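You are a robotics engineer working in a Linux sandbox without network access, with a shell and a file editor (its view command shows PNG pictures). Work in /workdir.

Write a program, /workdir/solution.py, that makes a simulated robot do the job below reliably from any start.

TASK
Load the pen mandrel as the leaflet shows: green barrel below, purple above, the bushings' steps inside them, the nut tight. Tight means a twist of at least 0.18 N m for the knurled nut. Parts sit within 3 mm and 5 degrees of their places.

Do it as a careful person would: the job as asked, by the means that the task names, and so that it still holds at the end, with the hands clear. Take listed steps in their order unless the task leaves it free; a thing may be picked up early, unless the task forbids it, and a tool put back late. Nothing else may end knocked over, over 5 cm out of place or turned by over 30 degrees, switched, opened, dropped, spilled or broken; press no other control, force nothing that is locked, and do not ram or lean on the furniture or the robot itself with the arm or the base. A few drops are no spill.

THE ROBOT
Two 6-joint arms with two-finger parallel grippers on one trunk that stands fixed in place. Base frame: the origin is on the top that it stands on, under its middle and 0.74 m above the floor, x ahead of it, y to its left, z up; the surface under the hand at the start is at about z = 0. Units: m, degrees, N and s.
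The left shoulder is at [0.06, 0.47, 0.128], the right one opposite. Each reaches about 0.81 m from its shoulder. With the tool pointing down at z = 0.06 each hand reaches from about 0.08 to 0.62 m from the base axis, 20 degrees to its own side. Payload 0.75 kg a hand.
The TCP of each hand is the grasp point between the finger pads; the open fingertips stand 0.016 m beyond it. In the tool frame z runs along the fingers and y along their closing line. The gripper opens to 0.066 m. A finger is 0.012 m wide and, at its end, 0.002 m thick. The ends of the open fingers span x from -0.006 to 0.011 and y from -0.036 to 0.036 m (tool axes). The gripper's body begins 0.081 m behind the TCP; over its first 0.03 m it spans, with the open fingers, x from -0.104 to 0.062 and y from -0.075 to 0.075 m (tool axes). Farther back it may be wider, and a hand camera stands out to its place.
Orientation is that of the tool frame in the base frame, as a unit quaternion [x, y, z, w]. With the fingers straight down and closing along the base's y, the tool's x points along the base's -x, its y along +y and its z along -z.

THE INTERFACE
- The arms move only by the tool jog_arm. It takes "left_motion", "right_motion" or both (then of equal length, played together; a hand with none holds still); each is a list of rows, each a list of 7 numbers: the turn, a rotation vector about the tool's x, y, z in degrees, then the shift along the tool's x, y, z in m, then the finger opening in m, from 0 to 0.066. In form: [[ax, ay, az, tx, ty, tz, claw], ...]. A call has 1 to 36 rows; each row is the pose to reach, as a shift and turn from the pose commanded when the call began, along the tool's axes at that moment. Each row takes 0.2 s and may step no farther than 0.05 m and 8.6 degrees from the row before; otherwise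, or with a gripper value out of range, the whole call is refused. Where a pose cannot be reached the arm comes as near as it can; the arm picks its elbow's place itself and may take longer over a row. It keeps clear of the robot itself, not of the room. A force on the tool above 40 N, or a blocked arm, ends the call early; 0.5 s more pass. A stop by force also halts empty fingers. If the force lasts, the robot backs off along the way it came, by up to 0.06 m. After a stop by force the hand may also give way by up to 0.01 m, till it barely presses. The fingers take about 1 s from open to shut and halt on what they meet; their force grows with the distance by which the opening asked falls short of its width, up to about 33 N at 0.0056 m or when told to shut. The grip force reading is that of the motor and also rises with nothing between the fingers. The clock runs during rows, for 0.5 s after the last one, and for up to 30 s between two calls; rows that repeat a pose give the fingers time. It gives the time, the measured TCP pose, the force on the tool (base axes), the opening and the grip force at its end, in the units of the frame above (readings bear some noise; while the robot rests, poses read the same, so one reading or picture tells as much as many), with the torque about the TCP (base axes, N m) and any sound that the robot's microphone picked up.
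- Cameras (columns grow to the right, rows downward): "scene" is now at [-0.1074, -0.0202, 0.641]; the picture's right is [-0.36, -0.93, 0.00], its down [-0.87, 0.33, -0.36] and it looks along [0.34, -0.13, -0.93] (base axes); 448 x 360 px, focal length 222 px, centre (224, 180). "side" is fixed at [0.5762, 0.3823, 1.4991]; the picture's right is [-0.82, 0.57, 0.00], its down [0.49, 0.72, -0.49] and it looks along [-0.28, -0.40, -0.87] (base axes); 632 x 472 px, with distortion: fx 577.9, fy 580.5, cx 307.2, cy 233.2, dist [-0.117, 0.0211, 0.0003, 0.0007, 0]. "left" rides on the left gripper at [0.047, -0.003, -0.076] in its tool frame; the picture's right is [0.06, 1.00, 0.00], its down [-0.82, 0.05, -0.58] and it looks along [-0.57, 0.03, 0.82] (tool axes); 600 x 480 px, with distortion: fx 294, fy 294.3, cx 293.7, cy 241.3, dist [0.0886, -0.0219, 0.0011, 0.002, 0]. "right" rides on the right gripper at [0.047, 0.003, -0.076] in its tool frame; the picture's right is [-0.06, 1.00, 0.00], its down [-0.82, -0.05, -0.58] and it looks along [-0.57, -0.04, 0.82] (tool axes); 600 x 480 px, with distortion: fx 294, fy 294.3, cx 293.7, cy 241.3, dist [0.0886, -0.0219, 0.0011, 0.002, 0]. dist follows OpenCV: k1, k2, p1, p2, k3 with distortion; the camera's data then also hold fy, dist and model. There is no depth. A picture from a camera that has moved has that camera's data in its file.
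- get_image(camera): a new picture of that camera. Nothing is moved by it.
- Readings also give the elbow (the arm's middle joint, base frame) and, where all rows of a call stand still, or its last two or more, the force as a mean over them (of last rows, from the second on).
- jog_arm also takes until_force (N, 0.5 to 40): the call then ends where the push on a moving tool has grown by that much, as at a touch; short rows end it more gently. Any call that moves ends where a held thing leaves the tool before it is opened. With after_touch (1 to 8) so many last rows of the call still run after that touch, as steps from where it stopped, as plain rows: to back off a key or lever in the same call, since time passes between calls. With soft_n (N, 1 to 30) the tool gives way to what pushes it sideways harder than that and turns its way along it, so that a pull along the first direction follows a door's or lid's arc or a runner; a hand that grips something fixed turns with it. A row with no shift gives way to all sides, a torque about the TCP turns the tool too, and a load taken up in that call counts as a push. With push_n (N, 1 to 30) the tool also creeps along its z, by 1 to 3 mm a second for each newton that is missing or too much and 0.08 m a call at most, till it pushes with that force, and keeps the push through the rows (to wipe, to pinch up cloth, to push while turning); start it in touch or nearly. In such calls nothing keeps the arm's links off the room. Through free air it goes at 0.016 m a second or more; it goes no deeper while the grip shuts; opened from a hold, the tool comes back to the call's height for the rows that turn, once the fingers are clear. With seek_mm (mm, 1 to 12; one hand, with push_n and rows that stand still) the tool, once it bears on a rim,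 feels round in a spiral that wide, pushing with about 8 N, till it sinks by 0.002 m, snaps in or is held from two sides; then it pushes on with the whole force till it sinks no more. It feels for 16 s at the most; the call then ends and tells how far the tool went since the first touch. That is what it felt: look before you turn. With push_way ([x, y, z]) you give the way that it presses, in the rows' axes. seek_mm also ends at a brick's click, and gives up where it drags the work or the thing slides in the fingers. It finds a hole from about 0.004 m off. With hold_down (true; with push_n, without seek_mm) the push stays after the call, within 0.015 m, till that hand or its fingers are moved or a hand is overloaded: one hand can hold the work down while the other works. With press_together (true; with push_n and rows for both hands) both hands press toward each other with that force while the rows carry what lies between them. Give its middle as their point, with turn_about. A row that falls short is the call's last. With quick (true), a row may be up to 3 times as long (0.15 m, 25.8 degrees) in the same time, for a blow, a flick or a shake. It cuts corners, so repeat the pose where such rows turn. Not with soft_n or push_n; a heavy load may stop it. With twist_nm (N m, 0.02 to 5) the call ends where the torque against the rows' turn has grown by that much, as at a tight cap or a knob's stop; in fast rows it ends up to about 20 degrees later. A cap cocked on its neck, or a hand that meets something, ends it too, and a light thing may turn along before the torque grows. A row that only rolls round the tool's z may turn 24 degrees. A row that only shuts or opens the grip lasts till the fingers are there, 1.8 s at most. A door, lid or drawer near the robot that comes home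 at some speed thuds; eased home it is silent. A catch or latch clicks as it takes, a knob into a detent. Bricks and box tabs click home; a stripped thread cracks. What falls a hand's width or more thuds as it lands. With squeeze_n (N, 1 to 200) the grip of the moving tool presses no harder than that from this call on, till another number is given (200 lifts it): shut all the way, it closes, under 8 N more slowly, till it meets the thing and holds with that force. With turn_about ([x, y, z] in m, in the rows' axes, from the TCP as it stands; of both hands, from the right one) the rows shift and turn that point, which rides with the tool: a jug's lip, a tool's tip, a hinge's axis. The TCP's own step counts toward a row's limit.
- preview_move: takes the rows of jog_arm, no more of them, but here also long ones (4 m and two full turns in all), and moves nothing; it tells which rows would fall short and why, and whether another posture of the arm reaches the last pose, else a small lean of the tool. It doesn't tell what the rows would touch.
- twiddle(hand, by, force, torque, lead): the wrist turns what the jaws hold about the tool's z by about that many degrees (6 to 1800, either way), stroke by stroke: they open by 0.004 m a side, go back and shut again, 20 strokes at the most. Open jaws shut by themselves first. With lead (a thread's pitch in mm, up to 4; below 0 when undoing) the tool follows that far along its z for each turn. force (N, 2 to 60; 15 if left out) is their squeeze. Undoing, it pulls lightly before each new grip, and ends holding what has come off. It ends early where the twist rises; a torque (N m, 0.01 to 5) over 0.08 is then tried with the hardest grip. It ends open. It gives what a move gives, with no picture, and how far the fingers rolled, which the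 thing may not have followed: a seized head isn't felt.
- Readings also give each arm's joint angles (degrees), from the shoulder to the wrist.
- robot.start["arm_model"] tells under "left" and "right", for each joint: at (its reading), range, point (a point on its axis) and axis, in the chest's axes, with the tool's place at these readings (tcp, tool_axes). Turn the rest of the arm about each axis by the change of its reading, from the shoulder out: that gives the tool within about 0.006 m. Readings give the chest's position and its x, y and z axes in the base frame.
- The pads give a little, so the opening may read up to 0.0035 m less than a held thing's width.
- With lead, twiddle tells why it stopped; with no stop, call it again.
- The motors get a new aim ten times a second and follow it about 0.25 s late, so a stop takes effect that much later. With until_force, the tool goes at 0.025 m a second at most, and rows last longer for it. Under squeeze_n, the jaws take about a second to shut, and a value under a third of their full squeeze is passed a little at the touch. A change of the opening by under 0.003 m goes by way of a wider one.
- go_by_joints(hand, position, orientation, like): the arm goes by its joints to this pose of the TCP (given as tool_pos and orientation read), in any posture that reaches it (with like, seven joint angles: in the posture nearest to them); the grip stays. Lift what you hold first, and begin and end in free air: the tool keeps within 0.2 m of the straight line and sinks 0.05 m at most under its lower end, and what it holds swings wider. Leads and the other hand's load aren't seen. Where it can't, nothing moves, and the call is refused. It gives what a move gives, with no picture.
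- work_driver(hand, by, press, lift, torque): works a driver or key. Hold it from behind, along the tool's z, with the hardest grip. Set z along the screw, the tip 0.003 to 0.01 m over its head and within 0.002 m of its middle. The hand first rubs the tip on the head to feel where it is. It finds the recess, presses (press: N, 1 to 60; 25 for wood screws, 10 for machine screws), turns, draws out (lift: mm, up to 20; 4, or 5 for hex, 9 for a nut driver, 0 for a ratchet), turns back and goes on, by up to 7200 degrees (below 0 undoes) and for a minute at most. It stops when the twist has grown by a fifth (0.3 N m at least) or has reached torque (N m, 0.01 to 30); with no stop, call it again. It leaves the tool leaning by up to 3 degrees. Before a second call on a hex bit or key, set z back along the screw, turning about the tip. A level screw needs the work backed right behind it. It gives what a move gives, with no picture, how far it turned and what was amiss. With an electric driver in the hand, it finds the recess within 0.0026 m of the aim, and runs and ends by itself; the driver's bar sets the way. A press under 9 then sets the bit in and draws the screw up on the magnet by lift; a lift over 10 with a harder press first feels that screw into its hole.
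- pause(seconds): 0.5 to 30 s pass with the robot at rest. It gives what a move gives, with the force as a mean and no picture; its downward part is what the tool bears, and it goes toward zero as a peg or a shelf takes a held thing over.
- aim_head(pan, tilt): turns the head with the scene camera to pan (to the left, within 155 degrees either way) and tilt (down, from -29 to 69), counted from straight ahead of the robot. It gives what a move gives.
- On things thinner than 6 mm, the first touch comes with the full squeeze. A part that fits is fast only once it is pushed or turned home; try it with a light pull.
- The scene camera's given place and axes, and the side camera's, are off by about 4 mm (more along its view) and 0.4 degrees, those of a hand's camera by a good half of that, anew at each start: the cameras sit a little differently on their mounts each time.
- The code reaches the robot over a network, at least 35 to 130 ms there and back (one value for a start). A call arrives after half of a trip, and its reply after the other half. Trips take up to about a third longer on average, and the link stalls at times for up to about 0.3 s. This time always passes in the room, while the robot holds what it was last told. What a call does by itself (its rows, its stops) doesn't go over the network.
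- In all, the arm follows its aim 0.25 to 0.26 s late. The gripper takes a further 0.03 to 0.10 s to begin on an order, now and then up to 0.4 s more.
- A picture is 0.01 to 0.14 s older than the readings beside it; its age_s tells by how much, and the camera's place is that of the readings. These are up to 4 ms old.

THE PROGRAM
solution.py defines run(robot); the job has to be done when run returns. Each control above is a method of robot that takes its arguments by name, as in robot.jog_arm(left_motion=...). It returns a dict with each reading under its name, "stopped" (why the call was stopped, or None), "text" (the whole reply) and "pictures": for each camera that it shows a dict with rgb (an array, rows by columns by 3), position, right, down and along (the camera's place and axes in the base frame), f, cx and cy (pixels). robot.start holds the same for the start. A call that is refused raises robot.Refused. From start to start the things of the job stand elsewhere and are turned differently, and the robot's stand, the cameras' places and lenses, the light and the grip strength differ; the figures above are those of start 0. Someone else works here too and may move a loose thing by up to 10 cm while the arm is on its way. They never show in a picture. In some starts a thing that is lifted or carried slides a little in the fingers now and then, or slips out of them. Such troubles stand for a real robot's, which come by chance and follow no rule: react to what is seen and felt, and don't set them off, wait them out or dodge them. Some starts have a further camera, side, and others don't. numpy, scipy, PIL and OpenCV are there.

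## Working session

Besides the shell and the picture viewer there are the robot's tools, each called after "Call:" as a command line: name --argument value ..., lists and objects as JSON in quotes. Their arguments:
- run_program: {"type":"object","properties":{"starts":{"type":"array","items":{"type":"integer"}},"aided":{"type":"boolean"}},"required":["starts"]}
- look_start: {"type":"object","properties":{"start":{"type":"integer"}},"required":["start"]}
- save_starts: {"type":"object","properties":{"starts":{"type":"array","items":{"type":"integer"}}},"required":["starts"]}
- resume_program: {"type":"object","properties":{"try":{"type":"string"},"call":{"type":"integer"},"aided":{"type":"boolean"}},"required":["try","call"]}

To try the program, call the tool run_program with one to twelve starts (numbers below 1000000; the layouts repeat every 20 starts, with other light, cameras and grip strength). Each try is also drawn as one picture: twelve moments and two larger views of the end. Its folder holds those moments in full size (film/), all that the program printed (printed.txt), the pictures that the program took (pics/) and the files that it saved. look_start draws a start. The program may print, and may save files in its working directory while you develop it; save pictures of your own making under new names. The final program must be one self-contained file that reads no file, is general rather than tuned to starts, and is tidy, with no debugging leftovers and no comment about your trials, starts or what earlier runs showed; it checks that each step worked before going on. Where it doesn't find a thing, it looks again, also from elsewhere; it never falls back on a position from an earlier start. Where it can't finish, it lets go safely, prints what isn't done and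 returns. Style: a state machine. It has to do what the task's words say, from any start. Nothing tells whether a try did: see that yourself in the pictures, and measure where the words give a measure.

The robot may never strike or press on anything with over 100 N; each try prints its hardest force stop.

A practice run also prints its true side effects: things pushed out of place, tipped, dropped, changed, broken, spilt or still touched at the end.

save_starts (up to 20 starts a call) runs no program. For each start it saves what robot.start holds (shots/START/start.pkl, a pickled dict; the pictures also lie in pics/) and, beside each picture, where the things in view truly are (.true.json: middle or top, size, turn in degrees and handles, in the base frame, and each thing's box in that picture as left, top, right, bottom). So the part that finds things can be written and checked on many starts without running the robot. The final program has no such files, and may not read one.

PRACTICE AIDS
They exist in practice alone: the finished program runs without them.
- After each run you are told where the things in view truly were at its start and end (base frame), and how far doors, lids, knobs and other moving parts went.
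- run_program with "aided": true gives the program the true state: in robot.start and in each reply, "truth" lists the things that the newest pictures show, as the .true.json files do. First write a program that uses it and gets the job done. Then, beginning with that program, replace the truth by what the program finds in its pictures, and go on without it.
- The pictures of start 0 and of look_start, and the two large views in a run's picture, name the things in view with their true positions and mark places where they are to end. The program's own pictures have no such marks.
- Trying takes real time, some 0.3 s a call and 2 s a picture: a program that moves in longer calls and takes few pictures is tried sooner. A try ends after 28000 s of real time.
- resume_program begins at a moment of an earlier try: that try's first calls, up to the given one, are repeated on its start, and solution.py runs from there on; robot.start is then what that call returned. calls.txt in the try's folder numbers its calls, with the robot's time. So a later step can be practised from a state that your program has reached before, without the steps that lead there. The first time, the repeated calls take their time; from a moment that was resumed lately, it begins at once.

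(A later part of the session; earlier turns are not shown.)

View /workdir/view/a.png

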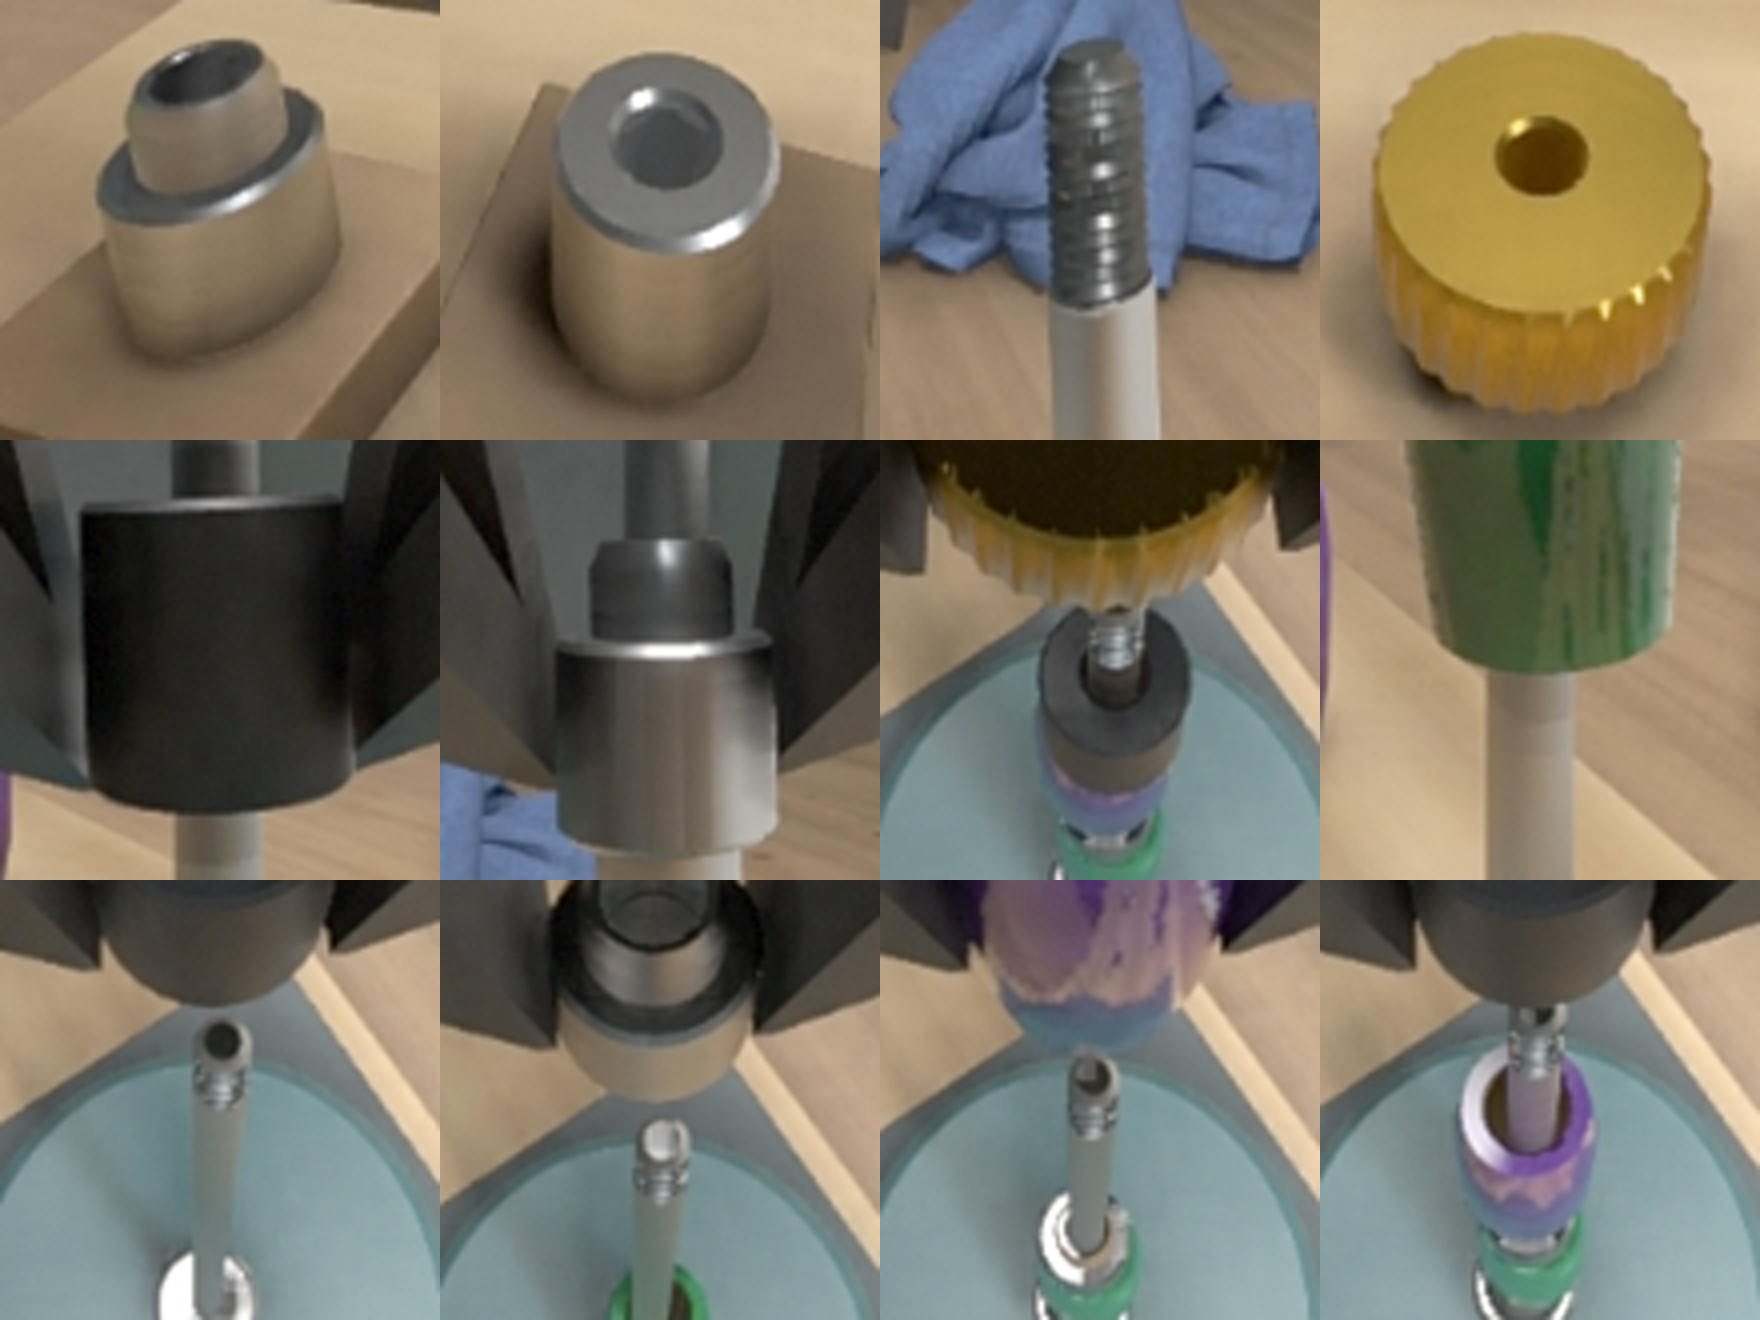

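```bash
cd /workdir && ls -la . src dev view runs shots | head -120
```

```text
.:
total 52
drwxr-xr-x  9 agent agent 4096 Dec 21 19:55 .
drwxr-xr-x 22 root  root  4096 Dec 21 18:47 ..
drwxr-xr-x  2 agent agent 4096 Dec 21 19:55 dev
drwxr-xr-x  2 agent agent 4096 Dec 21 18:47 pics
drwxr-xr-x  8 agent agent 4096 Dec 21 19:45 runs
drwxr-xr-x 22 agent agent 4096 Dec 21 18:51 shots
-rw-r--r--  1 agent agent 4107 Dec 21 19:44 solution.py
drwxr-xr-x  2 agent agent 4096 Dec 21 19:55 src
drwxr-xr-x  3 agent agent 4096 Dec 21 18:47 start0
-rw-r--r--  1 agent agent  611 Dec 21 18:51 tools_show.py
drwxr-xr-x  2 agent agent 4096 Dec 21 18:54 view

dev:
total 137064
drwxr-xr-x 2 agent agent      4096 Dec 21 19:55 .
drwxr-xr-x 9 agent agent      4096 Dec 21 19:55 ..
-rw-r--r-- 1 agent agent      2186 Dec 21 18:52 base.py
-rw-r--r-- 1 agent agent       866 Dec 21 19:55 dbg.py
-rw-r--r-- 1 agent agent      1162 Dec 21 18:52 e1.py
-rw-r--r-- 1 agent agent      1728 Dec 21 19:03 e2.py
-rw-r--r-- 1 agent agent      1084 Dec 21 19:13 e3.py
-rw-r--r-- 1 agent agent      1449 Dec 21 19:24 e4.py
-rw-r--r-- 1 agent agent      2832 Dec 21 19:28 e5.py
-rw-r--r-- 1 agent agent       470 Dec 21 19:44 e6.py
-rw-r--r-- 1 agent agent 108013029 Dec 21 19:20 fdata.pkl
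-rw-r--r-- 1 agent agent  32235859 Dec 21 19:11 fit0.pkl
-rw-r--r-- 1 agent agent      3637 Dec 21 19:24 hand.py
-rw-r--r-- 1 agent agent      2092 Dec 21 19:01 kin.py
-rw-r--r-- 1 agent agent       822 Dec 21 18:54 mont.py
-rw-r--r-- 1 agent agent       654 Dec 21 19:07 t1.py
-rw-r--r-- 1 agent agent      3774 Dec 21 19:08 t2.py
-rw-r--r-- 1 agent agent      2160 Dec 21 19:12 t3.py
-rw-r--r-- 1 agent agent       647 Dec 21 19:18 t4.py
-rw-r--r-- 1 agent agent       767 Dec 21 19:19 t5.py
-rw-r--r-- 1 agent agent      2176 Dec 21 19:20 t6.py
-rw-r--r-- 1 agent agent      2851 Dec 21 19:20 t6b.py
-rw-r--r-- 1 agent agent       834 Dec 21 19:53 t7.py
-rw-r--r-- 1 agent agent      3465 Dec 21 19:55 t8.py
-rw-r--r-- 1 agent agent      4304 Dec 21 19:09 vis.py

runs:
total 32
drwxr-xr-x 8 agent agent 4096 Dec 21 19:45 .
drwxr-xr-x 9 agent agent 4096 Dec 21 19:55 ..
drwxr-xr-x 4 agent agent 4096 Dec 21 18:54 002_start0
drwxr-xr-x 4 agent agent 4096 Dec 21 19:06 003_start0
drwxr-xr-x 4 agent agent 4096 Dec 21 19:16 004_start0
drwxr-xr-x 4 agent agent 4096 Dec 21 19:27 005_start0
drwxr-xr-x 4 agent agent 4096 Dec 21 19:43 006_start0
drwxr-xr-x 4 agent agent 4096 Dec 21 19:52 007_start0

shots:
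total 88
drwxr-xr-x 22 agent agent 4096 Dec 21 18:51 .
drwxr-xr-x  9 agent agent 4096 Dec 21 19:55 ..
drwxr-xr-x  3 agent agent 4096 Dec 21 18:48 0
drwxr-xr-x  3 agent agent 4096 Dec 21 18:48 1
drwxr-xr-x  3 agent agent 4096 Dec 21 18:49 10
drwxr-xr-x  3 agent agent 4096 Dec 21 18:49 11
drwxr-xr-x  3 agent agent 4096 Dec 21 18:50 12
drwxr-xr-x  3 agent agent 4096 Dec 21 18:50 13
drwxr-xr-x  3 agent agent 4096 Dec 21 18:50 14
drwxr-xr-x  3 agent agent 4096 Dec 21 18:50 15
drwxr-xr-x  3 agent agent 4096 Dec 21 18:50 16
drwxr-xr-x  3 agent agent 4096 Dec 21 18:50 17
drwxr-xr-x  3 agent agent 4096 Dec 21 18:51 18
drwxr-xr-x  3 agent agent 4096 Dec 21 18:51 19
drwxr-xr-x  3 agent agent 4096 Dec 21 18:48 2
drwxr-xr-x  3 agent agent 4096 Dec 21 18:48 3
drwxr-xr-x  3 agent agent 4096 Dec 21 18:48 4
drwxr-xr-x  3 agent agent 4096 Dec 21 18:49 5
drwxr-xr-x  3 agent agent 4096 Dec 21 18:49 6
drwxr-xr-x  3 agent agent 4096 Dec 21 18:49 7
drwxr-xr-x  3 agent agent 4096 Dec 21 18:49 8
drwxr-xr-x  3 agent agent 4096 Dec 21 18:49 9

src:
total 24
drwxr-xr-x 2 agent agent 4096 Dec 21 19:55 .
drwxr-xr-x 9 agent agent 4096 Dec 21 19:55 ..
-rw-r--r-- 1 agent agent 4747 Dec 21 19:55 a_geometry.py
-rw-r--r-- 1 agent agent 4698 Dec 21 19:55 c_picture.py

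view:
total 7984
drwxr-xr-x 2 agent agent    4096 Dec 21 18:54 .
drwxr-xr-x 9 agent agent    4096 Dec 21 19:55 ..
-rw-r--r-- 1 agent agent 2061955 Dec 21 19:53 a.png
-rw-r--r-- 1 agent agent 1029734 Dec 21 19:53 b.png
-rw-r--r-- 1 agent agent 3051795 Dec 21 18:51 scenes0.png
-rw-r--r-- 1 agent agent 2012287 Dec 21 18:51 scenes1.png
```

```bash
cd /workdir && cat src/a_geometry.py src/c_picture.py
```

```text
"""Loads a pen mandrel with the right arm.

The arm's readings are first corrected against the hand camera. Then each part is found, picked up,
threaded on the rod, carried down to its seat and checked, and last the nut is screwed tight.
"""
from dataclasses import dataclass, field

import cv2
import numpy as np
from scipy import ndimage
from scipy.optimize import least_squares
from scipy.spatial.transform import Rotation

UP = np.array([0.0, 0.0, 1.0])
MM = 0.001


# ---------------------------------------------------------------- geometry

def unit(v):
    return v / (np.linalg.norm(v, axis=-1, keepdims=True) + 1e-12)


def turn(rotvec):
    return Rotation.from_rotvec(rotvec).as_matrix()


def rotvec(matrix):
    return Rotation.from_matrix(matrix).as_rotvec()


def heading(yaw):
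    return np.array([np.cos(np.radians(yaw)), np.sin(np.radians(yaw)), 0.0])


def bearing(v):
    return float(np.degrees(np.arctan2(v[1], v[0])))


def angle(a, b):
    return float(np.degrees(np.arccos(np.clip(unit(a) @ unit(b), -1, 1))))


def at_height(p, z):
    return np.array([p[0], p[1], z])


def tool_axes(yaw, lean=0.0):
    """The tool pointing down with its camera looking toward yaw; lean swings the fingers that way."""
    return Rotation.from_euler("ZY", [yaw, 180 - lean], degrees=True).as_matrix()


def line(a, b, count):
    """Points along an edge, each row with the edge's direction: [x, y, z, dx, dy, dz]."""
    a, b = np.asarray(a, float), np.asarray(b, float)
    share = (np.arange(count)[:, None] + 0.5) / count
    return np.hstack([a + (b - a) * share, np.tile(unit(b - a), (count, 1))])


def slab_edges(middle, yaw, length, width, bottom, top, eye, pitch):
    """The edges of a flat box that can be seen from eye."""
    along, across = heading(yaw) * length / 2, heading(yaw + 90) * width / 2
    edges = []
    for out, half in ((along, across), (across, -along), (-along, -across), (-across, along)):
        faces_eye = (eye - middle - out) @ out > 0
        heights = [top] if not faces_eye else [bottom] if top - bottom < 4 * MM else [bottom, top]
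        for z in heights:
            mid = at_height(middle, z) + out
            edges.append(line(mid - half, mid + half, int(2 * np.linalg.norm(half) / pitch)))
    return np.vstack(edges)


class Body:
    """A turned shape, given in mm: outline (radius, height) from foot to top, sharp rims, and bore."""

    def __init__(self, outline, rims, bore=0.0, pitch=1.5):
        self.radii, self.heights = np.array(outline, float).T * MM
        self.rims = np.array(rims, float).reshape(-1, 2) * MM
        self.bore, self.pitch = bore * MM, pitch * MM
        self.length, self.radius = self.heights[-1], self.radii.max()

    def hides(self, points, foot, axis, eye):
        """Which of the points lie behind this body."""
        steps = np.geomspace(0.7 * MM, 0.22, 48)[:, None, None]
        steps = np.minimum(steps, np.linalg.norm(eye - points, axis=1)[:, None])
        probes = points + steps * unit(eye - points) - foot
        height = probes @ axis
        radius = np.linalg.norm(probes - height[..., None] * axis, axis=-1)
        skin = 0.15 * MM
        inside = ((height > skin) & (height < self.length - skin) & (radius > self.bore)
                  & (radius < np.interp(height, self.heights, self.radii) - skin))
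        return inside.any(axis=0)

    def edges(self, foot, axis, eye):
        """The silhouette and the rims that can be seen from eye."""
        eye_height = (eye - foot) @ axis
        near = eye - foot - eye_height * axis
        distance, near = np.linalg.norm(near) + 1e-9, unit(near)
        side = np.cross(axis, near)
        edges = []
        for r0, r1, h0, h1 in zip(self.radii, self.radii[1:], self.heights, self.heights[1:]):
            count = int((h1 - h0) / self.pitch)
            if not count:
                continue
            slope = (r1 - r0) / (h1 - h0)
            h = h0 + (h1 - h0) * (np.arange(count)[:, None] + 0.5) / count
            r = r0 + slope * (h - h0)
            cos = (r + slope * (eye_height - h)) / distance
            for sign in (-1, 1):
                out = cos * near + sign * np.sqrt(np.maximum(1 - cos ** 2, 0)) * side
                rows = np.hstack([foot + r * out + h * axis, unit(axis + slope * out)])
                edges.append(rows[np.abs(cos[:, 0]) < 0.97])
        for r, h in self.rims:
            count = max(12, int(2 * np.pi * r / self.pitch))
            a = 2 * np.pi * (np.arange(count)[:, None] + 0.5) / count
            out = np.cos(a) * near + np.sin(a) * side
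            edges.append(np.hstack([foot + r * out + h * axis, np.cross(axis, out)]))
        edges = np.vstack(edges)
        return edges[~self.hides(edges[:, :3], foot, axis, eye)]


# ---------------------------------------------------------------- pictures

class Picture:
    """A picture with its lens and its camera's pose, and the search for a model's edges in it."""

    def __init__(self, data):
        self.rgb = data["rgb"]
        self.eye = np.array(data["position"], float)
        self.axes = Rotation.from_matrix(np.array([data["right"], data["down"], data["along"]]).T).as_matrix()
        self.focal = np.array([data["f"], data.get("fy", data["f"])])
        self.centre = np.array([data["cx"], data["cy"]])
        self.dist = np.array(data.get("dist", np.zeros(5)), float)
        self.size = np.array(self.rgb.shape[1::-1])
        self.tone = cv2.GaussianBlur(16 * np.sqrt(self.rgb.astype(np.float32) + 4), (0, 0), 0.7)
        self.blocked = np.zeros(self.rgb.shape[:2], bool)

    def project(self, points):
        local = (points - self.eye) @ self.axes
        depth = np.maximum(local[..., 2], MM)
        x, y = local[..., 0] / depth, local[..., 1] / depth
        k1, k2, p1, p2, k3 = self.dist
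        r2 = np.minimum(x * x + y * y, 2.5)
        gain = 1 + r2 * (k1 + r2 * (k2 + r2 * k3))
        u = x * gain + 2 * p1 * x * y + p2 * (r2 + 2 * np.minimum(x * x, 2.5))
        v = y * gain + 2 * p2 * x * y + p1 * (r2 + 2 * np.minimum(y * y, 2.5))
        return np.clip(np.stack([u, v], axis=-1) * self.focal + self.centre, -3000, 3000)

    def on_plane(self, pixel, z):
        """Where the ray through a pixel meets the level plane at z; None if it never does."""
        matrix = np.array([[self.focal[0], 0, self.centre[0]], [0, self.focal[1], self.centre[1]], [0, 0, 1]])
        ideal = cv2.undistortPoints(np.array([[pixel]], float), matrix, self.dist).ravel()
        ray = self.axes @ np.append(ideal, 1)
        return self.eye + ray * (z - self.eye[2]) / ray[2] if ray[2] < -0.05 else None

    def shows(self, pixels):
        inside = ((pixels > 2) & (pixels < self.size - 3)).all(axis=-1)
        index = np.clip(pixels, 0, self.size - 1).astype(int)
        return inside & ~self.blocked[index[..., 1], index[..., 0]]

    @staticmethod
    def sample(image, pixels):
        flat = pixels.reshape(-1, pixels.shape[-2], 2).astype(np.float32)
        values = cv2.remap(image, flat[..., 0], flat[..., 1], cv2.INTER_LINEAR, borderMode=cv2.BORDER_REPLICATE)
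        return values.reshape(pixels.shape[:-1] + image.shape[2:])

    def trace(self, edges):
        """The pixels of edge points, and the unit normals there."""
        pixels = self.project(edges[..., :3])
        along = unit(self.project(edges[..., :3] + 1e-4 * edges[..., 3:]) - pixels)
        return pixels, np.stack([-along[..., 1], along[..., 0]], axis=-1)

    def support(self, edges, width=1.0):
        """How well each set of edge points lies on edges of the picture that run the same way, 0 to 1."""
        pixels, normals = self.trace(edges)
        along = normals[..., ::-1] * [1, -1]
        across, lengthwise = (np.linalg.norm(self.sample(self.tone, pixels + width * way)
                                             - self.sample(self.tone, pixels - width * way), axis=-1)
                              for way in (normals, along))
        step = np.maximum(across - lengthwise - 1.5 * width, 0)
        shown = self.shows(pixels)
        return (step / (step + 10) * shown).sum(axis=-1) / np.maximum(shown.sum(axis=-1), 0.4 * shown.shape[-1])

    def match(self, edges, reach):
        """For each edge point the picture's edge within reach pixels: its place, normal and weight."""
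        pixels, normals = self.trace(edges)
        offsets = np.arange(-reach - 1, reach + 1.01, 0.5)
        probes = pixels[:, None] + offsets[:, None] * normals[:, None]
        along = (normals[:, ::-1] * [1, -1])[:, None]
        tone = sum(self.sample(self.tone, probes + k * along) for k in (-1, 0, 1)) / 3
        slope = np.linalg.norm(tone[:, 2:] - tone[:, :-2], axis=2)
        before, here, after = slope[:, :-2], slope[:, 1:-1], slope[:, 2:]
        offsets = offsets[2:-2]
        merit = np.minimum(here, 25) * np.exp(-(offsets / reach) ** 2) * ((here >= before) & (here >= after))
        best = np.arange(len(edges)), merit.argmax(axis=1)
        bend = np.minimum(before[best] - 2 * here[best] + after[best], -1e-6)
        offset = offsets[best[1]] + np.clip(0.25 * (before[best] - after[best]) / bend, -0.25, 0.25)
        weight = np.clip((here[best] - 2) / 8, 0, 1) * (merit[best] > 0) * self.shows(pixels)
        return pixels + offset[:, None] * normals, normals, weight

    def misfit(self, edges, matches):
        targets, normals, weight = matches
        return ((self.project(edges[:, :3]) - targets) * normals).sum(axis=1) * weight
```

```bash
cd /workdir && cat dev/hand.py dev/kin.py dev/dbg.py dev/mont.py dev/e5.py
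```

```text
import numpy as np, cv2, pickle
from scipy.spatial.transform import Rotation as Rot
np.set_printoptions(precision=4, suppress=True, linewidth=200)
def rv(w): return Rot.from_rotvec(w).as_matrix()
def tool_R(yaw, tilt=0, roll=0):
    return Rot.from_euler('ZYZ',[yaw,180-tilt,roll],degrees=True).as_matrix()
class Hand:
    def __init__(s,robot,side,log,off=np.zeros(6)):
        s.robot=robot; s.side=side; s.log=log; s.off=np.radians(off); s.claw=.066
        m=robot.start['arm_model'][side] if 'arm_model' in robot.start else pickle.load(open('/workdir/shots/0/start.pkl','rb'))['arm_model'][side]
        k=[0,1,3,4,5,6]; s.k=k; s.at=np.radians(m['at'])[k]; s.ax=np.array(m['axis'])[k]; s.pt=np.array(m['point'])[k]+robot.start['chest position']
        s.read(robot.start); s.cp=s.p.copy(); s.cR=s.R.copy()
    def read(s,r):
        s.last=r; n=s.side+'_'
        p=np.array(r[n+'tool_pos']); R=Rot.from_quat(r[n+'orientation']).as_matrix()
        s.f=np.array(r[n+'ft_force']); s.q=np.radians(r[n+'joint angles'])[s.k]; s.w=r[n+'opening']; s.g=r[n+'grasp_force']
        A=np.eye(3); t=np.zeros(3); e=np.zeros(6)
        for i in range(6):
            a=A@s.ax[i]; o=A@s.pt[i]+t; e+=s.off[i]*np.r_[a,np.cross(a,p-o)]
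            Ri=rv(s.ax[i]*(s.q[i]-s.at[i])); t=t+A@(s.pt[i]-Ri@s.pt[i]); A=A@Ri
        s.p=p+e[3:]; s.R=rv(e[:3])@R; s.Rread=R
    def move(s,p,R=None,claw=None,step=0.03,astep=7,hold=0,say='',**kw):
        R=s.cR if R is None else R
        if claw is not None: s.claw=claw
        p=np.array(p,float)
        while True:
            Rc=s.Rread@s.R.T@s.cR
            d=Rc.T@(p-s.cp); w=Rot.from_matrix(s.cR.T@R).as_rotvec(degrees=True)
            n=int(max(1,np.ceil(np.linalg.norm(d)/step),np.ceil(np.linalg.norm(w)/astep)))
            m=min(n,36-hold)
            rows=[[*(w*k/n),*(d*k/n),s.claw] for k in range(1,m+1)]
            rows+=[rows[-1]]*hold
            r=s.robot.jog_arm(**{s.side+'_motion':[[float(x) for x in q] for q in rows]},**kw)
            s.cp=s.cp+Rc@(d*m/n); s.cR=s.cR@Rot.from_rotvec(w*m/n,degrees=True).as_matrix()
            s.read(r)
            s.log.append(dict(kind='move',side=s.side,p=s.p,R=s.R,r={k:v for k,v in r.items() if k!='pictures'}))
            short='out of reach' in r['text']
            if short or r['stopped']: s.cp=s.p.copy(); s.cR=s.R.copy(); break
            if m==n: break
        if say: s.say(say,p,R)
        return r
    def say(s,tag,p=None,R=None):
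        r=s.last; p=s.cp if p is None else p; R=s.cR if R is None else R
        x=[a for a in r['text'].split('\n') if not a.startswith(('time','left_','right_','chest','head','right joints','left joints'))]
        print(tag,'t',r['time'],'p',s.p,'err',((s.p-p)*1000).round(1),'rot',Rot.from_matrix(s.R@R.T).as_rotvec(degrees=True).round(1),'f',s.f,'w',s.w,s.g,x or '')
    def settle(s,p,R=None,tol=(.0005,.0005,.001),n=10,say=''):
        p=np.array(p,float); R=s.cR if R is None else R
        for i in range(n):
            if (abs(s.p-p)<tol).all() and Rot.from_matrix(s.R@R.T).magnitude()<.012: break
            s.cp=s.p.copy(); s.cR=s.R.copy(); s.move(p,R)
        s.cp=p.copy(); s.cR=R.copy()
        if say: s.say(f'{say}({i})')
def snap(robot,cam,name,log):
    r=robot.get_image(camera=cam)
    p=r['pictures'][cam]
    cv2.imwrite(name+'.png',p['rgb'][...,::-1])
    log.append(dict(kind='pic',name=name,cam=cam,pic=p,r={k:v for k,v in r.items() if k!='pictures'}))
    return r
def tell(r,*names):
    for t in r.get('truth',[]):
        if any(n in t['name'] for n in names): print('    truth',t['name'],t['centre'],'tilt',t.get('tilt'),t.get('foot_top_z'),'yaw',t.get('yaw'))
import numpy as np, pickle
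from scipy.spatial.transform import Rotation as Rot
from scipy.optimize import least_squares
np.set_printoptions(precision=4, suppress=True, linewidth=200)
S=pickle.load(open('/workdir/shots/0/start.pkl','rb'))
CH=np.array([0,0,0.1282])
def fk(q,side='right',pts=False):
    m=S['arm_model'][side]
    R=np.eye(3); t=np.zeros(3); P=[]
    for i in range(7):
        a=np.array(m['axis'][i]); p=np.array(m['point'][i])
        P.append(R@p+t+CH)
        if np.linalg.norm(a)<.5: continue
        Ri=Rot.from_rotvec(a/np.linalg.norm(a)*np.radians(q[i]-m['at'][i])).as_matrix()
        t=t+R@(p-Ri@p); R=R@Ri
    tcp=R@np.array(m['tcp'])+t+CH; TR=R@np.array(m['tool_axes']).T
    return (tcp,TR,P) if pts else (tcp,TR)
def ik(p,R,q0,side='right'):
    m=S['arm_model'][side]; idx=[0,1,3,4,5,6]
    lo=np.array([m['range'][i][0] for i in idx]); hi=np.array([m['range'][i][1] for i in idx])
    def f(x):
        q=np.zeros(7); q[idx]=x
        a,B=fk(q,side)
        return np.r_[(a-p)*1000,Rot.from_matrix(B@R.T).as_rotvec()*200]
    r=least_squares(f,np.clip(np.array(q0,float)[idx],lo+.1,hi-.1),bounds=(lo,hi))
    q=np.zeros(7); q[idx]=r.x
    return q,np.linalg.norm(r.fun)
def tool_R(yaw, tilt, roll=0):
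    R0=np.array([[-1,0,0],[0,1,0],[0,0,-1.]])
    return Rot.from_euler('z',yaw,degrees=True).as_matrix()@Rot.from_euler('y',-tilt,degrees=True).as_matrix()@R0@Rot.from_euler('z',roll,degrees=True).as_matrix()
if __name__=='__main__':
    T={'rod':(0.2,-0.23),'spA':(0.165,-0.34),'ebA':(0.165,-0.4),'green':(0.235,-0.37),'nut':(0.2,-0.46),'spB':(0.165,-0.12),'ebB':(0.165,-0.06),'dbl':(0.165,0),'purple':(0.235,-0.09)}
    for n,(x,y) in T.items():
        yaw=np.degrees(np.arctan2(y+.47,x-.06))
        for z in ([0.05,0.15,0.26] if n=='rod' else [0.03]):
            out=[]
            for tilt in (0,20,30,45,60,75):
                q,e=ik(np.array([x,y,z]),tool_R(yaw,tilt),[yaw,-10,0,110,0,60,0])
                out.append(f"{tilt}:[{q[1]:.0f},{q[3]:.0f},{q[5]:.0f}]"+('' if e<1 else f' X{e:.0f}'))
            print(n,z,f'yaw{yaw:.0f}',' '.join(out))
import sys,glob,pickle
sys.path.insert(0,'/workdir/dev')
src=''.join(open(f).read() for f in sorted(glob.glob('/workdir/src/*.py')))
exec(compile(src,'src','exec'),globals())
from mont import mont
np.set_printoptions(precision=4, suppress=True, linewidth=200)
def overlay(pic,edges,sc=1,around=None,half=60,col=(0,0,255),im=None,flip=True):
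    if im is None:
        im=cv2.resize((255*(pic.rgb[...,::-1]/255.)**.75).astype(np.uint8),None,fx=sc,fy=sc,interpolation=cv2.INTER_CUBIC)
    uv=pic.project(edges[:,:3]); ok=pic.shows(uv)
    for u in (uv[ok]+.5)*sc-.5: cv2.circle(im,(int(round(u[0]*16)),int(round(u[1]*16))),10 if sc<2 else 16,col,-1,cv2.LINE_AA,4)
    if around is not None:
        c=(np.clip(pic.project(around),half,pic.size-half)*sc).astype(int); h=half*sc
        im=im[c[1]-h:c[1]+h,c[0]-h:c[0]+h]
    return im[::-1,::-1].copy() if flip else im
import sys,cv2,numpy as np
def mont(files,out,cols=3,scale=1.0,rot=False,label=True):
    ims=[]
    for f in files:
        im=cv2.imread(f) if isinstance(f,str) else f
        if rot: im=im[::-1,::-1].copy()
        im=cv2.resize(im,None,fx=scale,fy=scale,interpolation=cv2.INTER_CUBIC if scale>1 else cv2.INTER_AREA)
        if label and isinstance(f,str): cv2.putText(im,f.split('/')[-1][:-4],(3,14),0,0.5,(0,255,255),1)
        ims.append(im)
    H=max(i.shape[0] for i in ims);W=max(i.shape[1] for i in ims)
    rows=(len(ims)+cols-1)//cols
    o=np.zeros((rows*H,cols*W,3),np.uint8)
    for k,i in enumerate(ims): o[k//cols*H:k//cols*H+i.shape[0],k%cols*W:k%cols*W+i.shape[1]]=i
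    cv2.imwrite(out,o)
if __name__=='__main__':
    mont(sys.argv[5:],sys.argv[1],int(sys.argv[2]),float(sys.argv[3]),sys.argv[4]=='r')
def run(robot):
    log=[]
    A=Hand(robot,'right',log,[.2,.08,-.14,-1.11,-.13,-3.8]); L=Hand(robot,'left',log)
    def look(n,*names,left=False):
        r=snap(robot,'right',n+'_r',log)
        if left: r=snap(robot,'left',n+'_l',log)
        for t in r.get('truth',[]):
            if abs(t['centre'][0]-.2)<.03 and abs(t['centre'][1]+.23)<.03 and 'board' not in t['name']: print('    truth',t['name'],t['centre'],'tilt',t.get('tilt'),t.get('foot_top_z'),'yaw',t.get('yaw'))
    L.move([0.3,0.3,0.25],tool_R(-60,30)); L.move([0.27,0.13,0.20],tool_R(-100,55),say='left')
    A.move([0.3,-0.47,0.3])
    J=[('spA',.165,-.34,.014,.034,.05),('ebA',.165,-.4,.014,.034,.07),('green',.235,-.37,.014,.050,.083),('dbl',.165,0,.016,.043,.129),('purple',.235,-.09,.014,.045,.149),('ebB',.165,-.06,.016,.043,.185),('spB',.165,-.12,.014,.034,.206),('nut',.2,-.46,.014,.034,.237)]
    for n,x,y,z0,zg,seat in J:
        print('==',n)
        X=np.array([.003 if n!='nut' else .001,0,0]); part=np.array([x,y,0]); R=tool_R(np.degrees(np.arctan2(y+.47,x-.06))); g=part-R@X
        A.move(g+[0,0,.275],tool_R(np.degrees(np.arctan2(y+.47,x-.06)),10 if y>-.1 else 0),claw=.045)
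        A.move(g+[0,0,zg+.04],R); A.settle(g+[0,0,zg+.04],R,tol=.0012)
        A.move(g+[0,0,zg],R,step=.01); A.settle(g+[0,0,zg],R,tol=.0008,say='down'); snap(robot,'right',n+'_pre',log)
        A.move(A.cp,claw=0,hold=6,say='grip',squeeze_n=12); snap(robot,'right',n+'_grip',log)
        hp=A.R.T@(part+[0,0,z0]-A.p)
        A.move(g+[0,0,.15]); A.move(g+[0,0,.3],tool_R(np.degrees(np.arctan2(y+.47,x-.06)),10 if y>-.1 else 0),say='lift')
        R=tool_R(60); rod=np.array([.2,-.23,.237]); g=rod-R@hp
        A.move(g+[0,0,.03],R); A.settle(g+[0,0,.03],R,tol=.0012,say='hover'); look(n+'_hover')
        A.move(g+[0,0,.004],step=.008); A.settle(g+[0,0,.004],R,tol=(.0007,.0007,.0015),say='near')
        if n=='nut': break
        A.move(g+[0,0,-.008],step=.003,say='in')
        A.move(g+[0,0,-.02],step=.004,say='in'); look(n+'_in')
        gz=g[2]-.237+seat
        if gz<.17:
            A.move([g[0],g[1],.19],step=.01,say='in',squeeze_n=4)
            piv=np.array([hp[0],hp[1],.007]); c=A.cp+R@piv
            for k in range(1,8):
                Rk=tool_R(60,55*k/7); A.move(c-Rk@piv,Rk,astep=4,say='piv' if k%3==1 else '')
            look(n+'_piv',left=True)
            A.move(A.cp+[0,0,gz-.19+.006],step=.01,say='low'); look(n+'_low',left=True)
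            A.move(A.cp,claw=.04,hold=5,say='open'); look(n+'_open')
            A.move(A.cp+[0,0,.27-A.cp[2]],say='up'); A.move(A.cp,R)
        else:
            A.move([g[0],g[1],gz+.004],step=.006,say='low'); look(n+'_low')
            A.move(A.cp,claw=.04,hold=5,say='open'); look(n+'_open')
            A.move([g[0],g[1],.275],say='up')
    look('end',left=True)
    pickle.dump(log,open('log.pkl','wb'))
```

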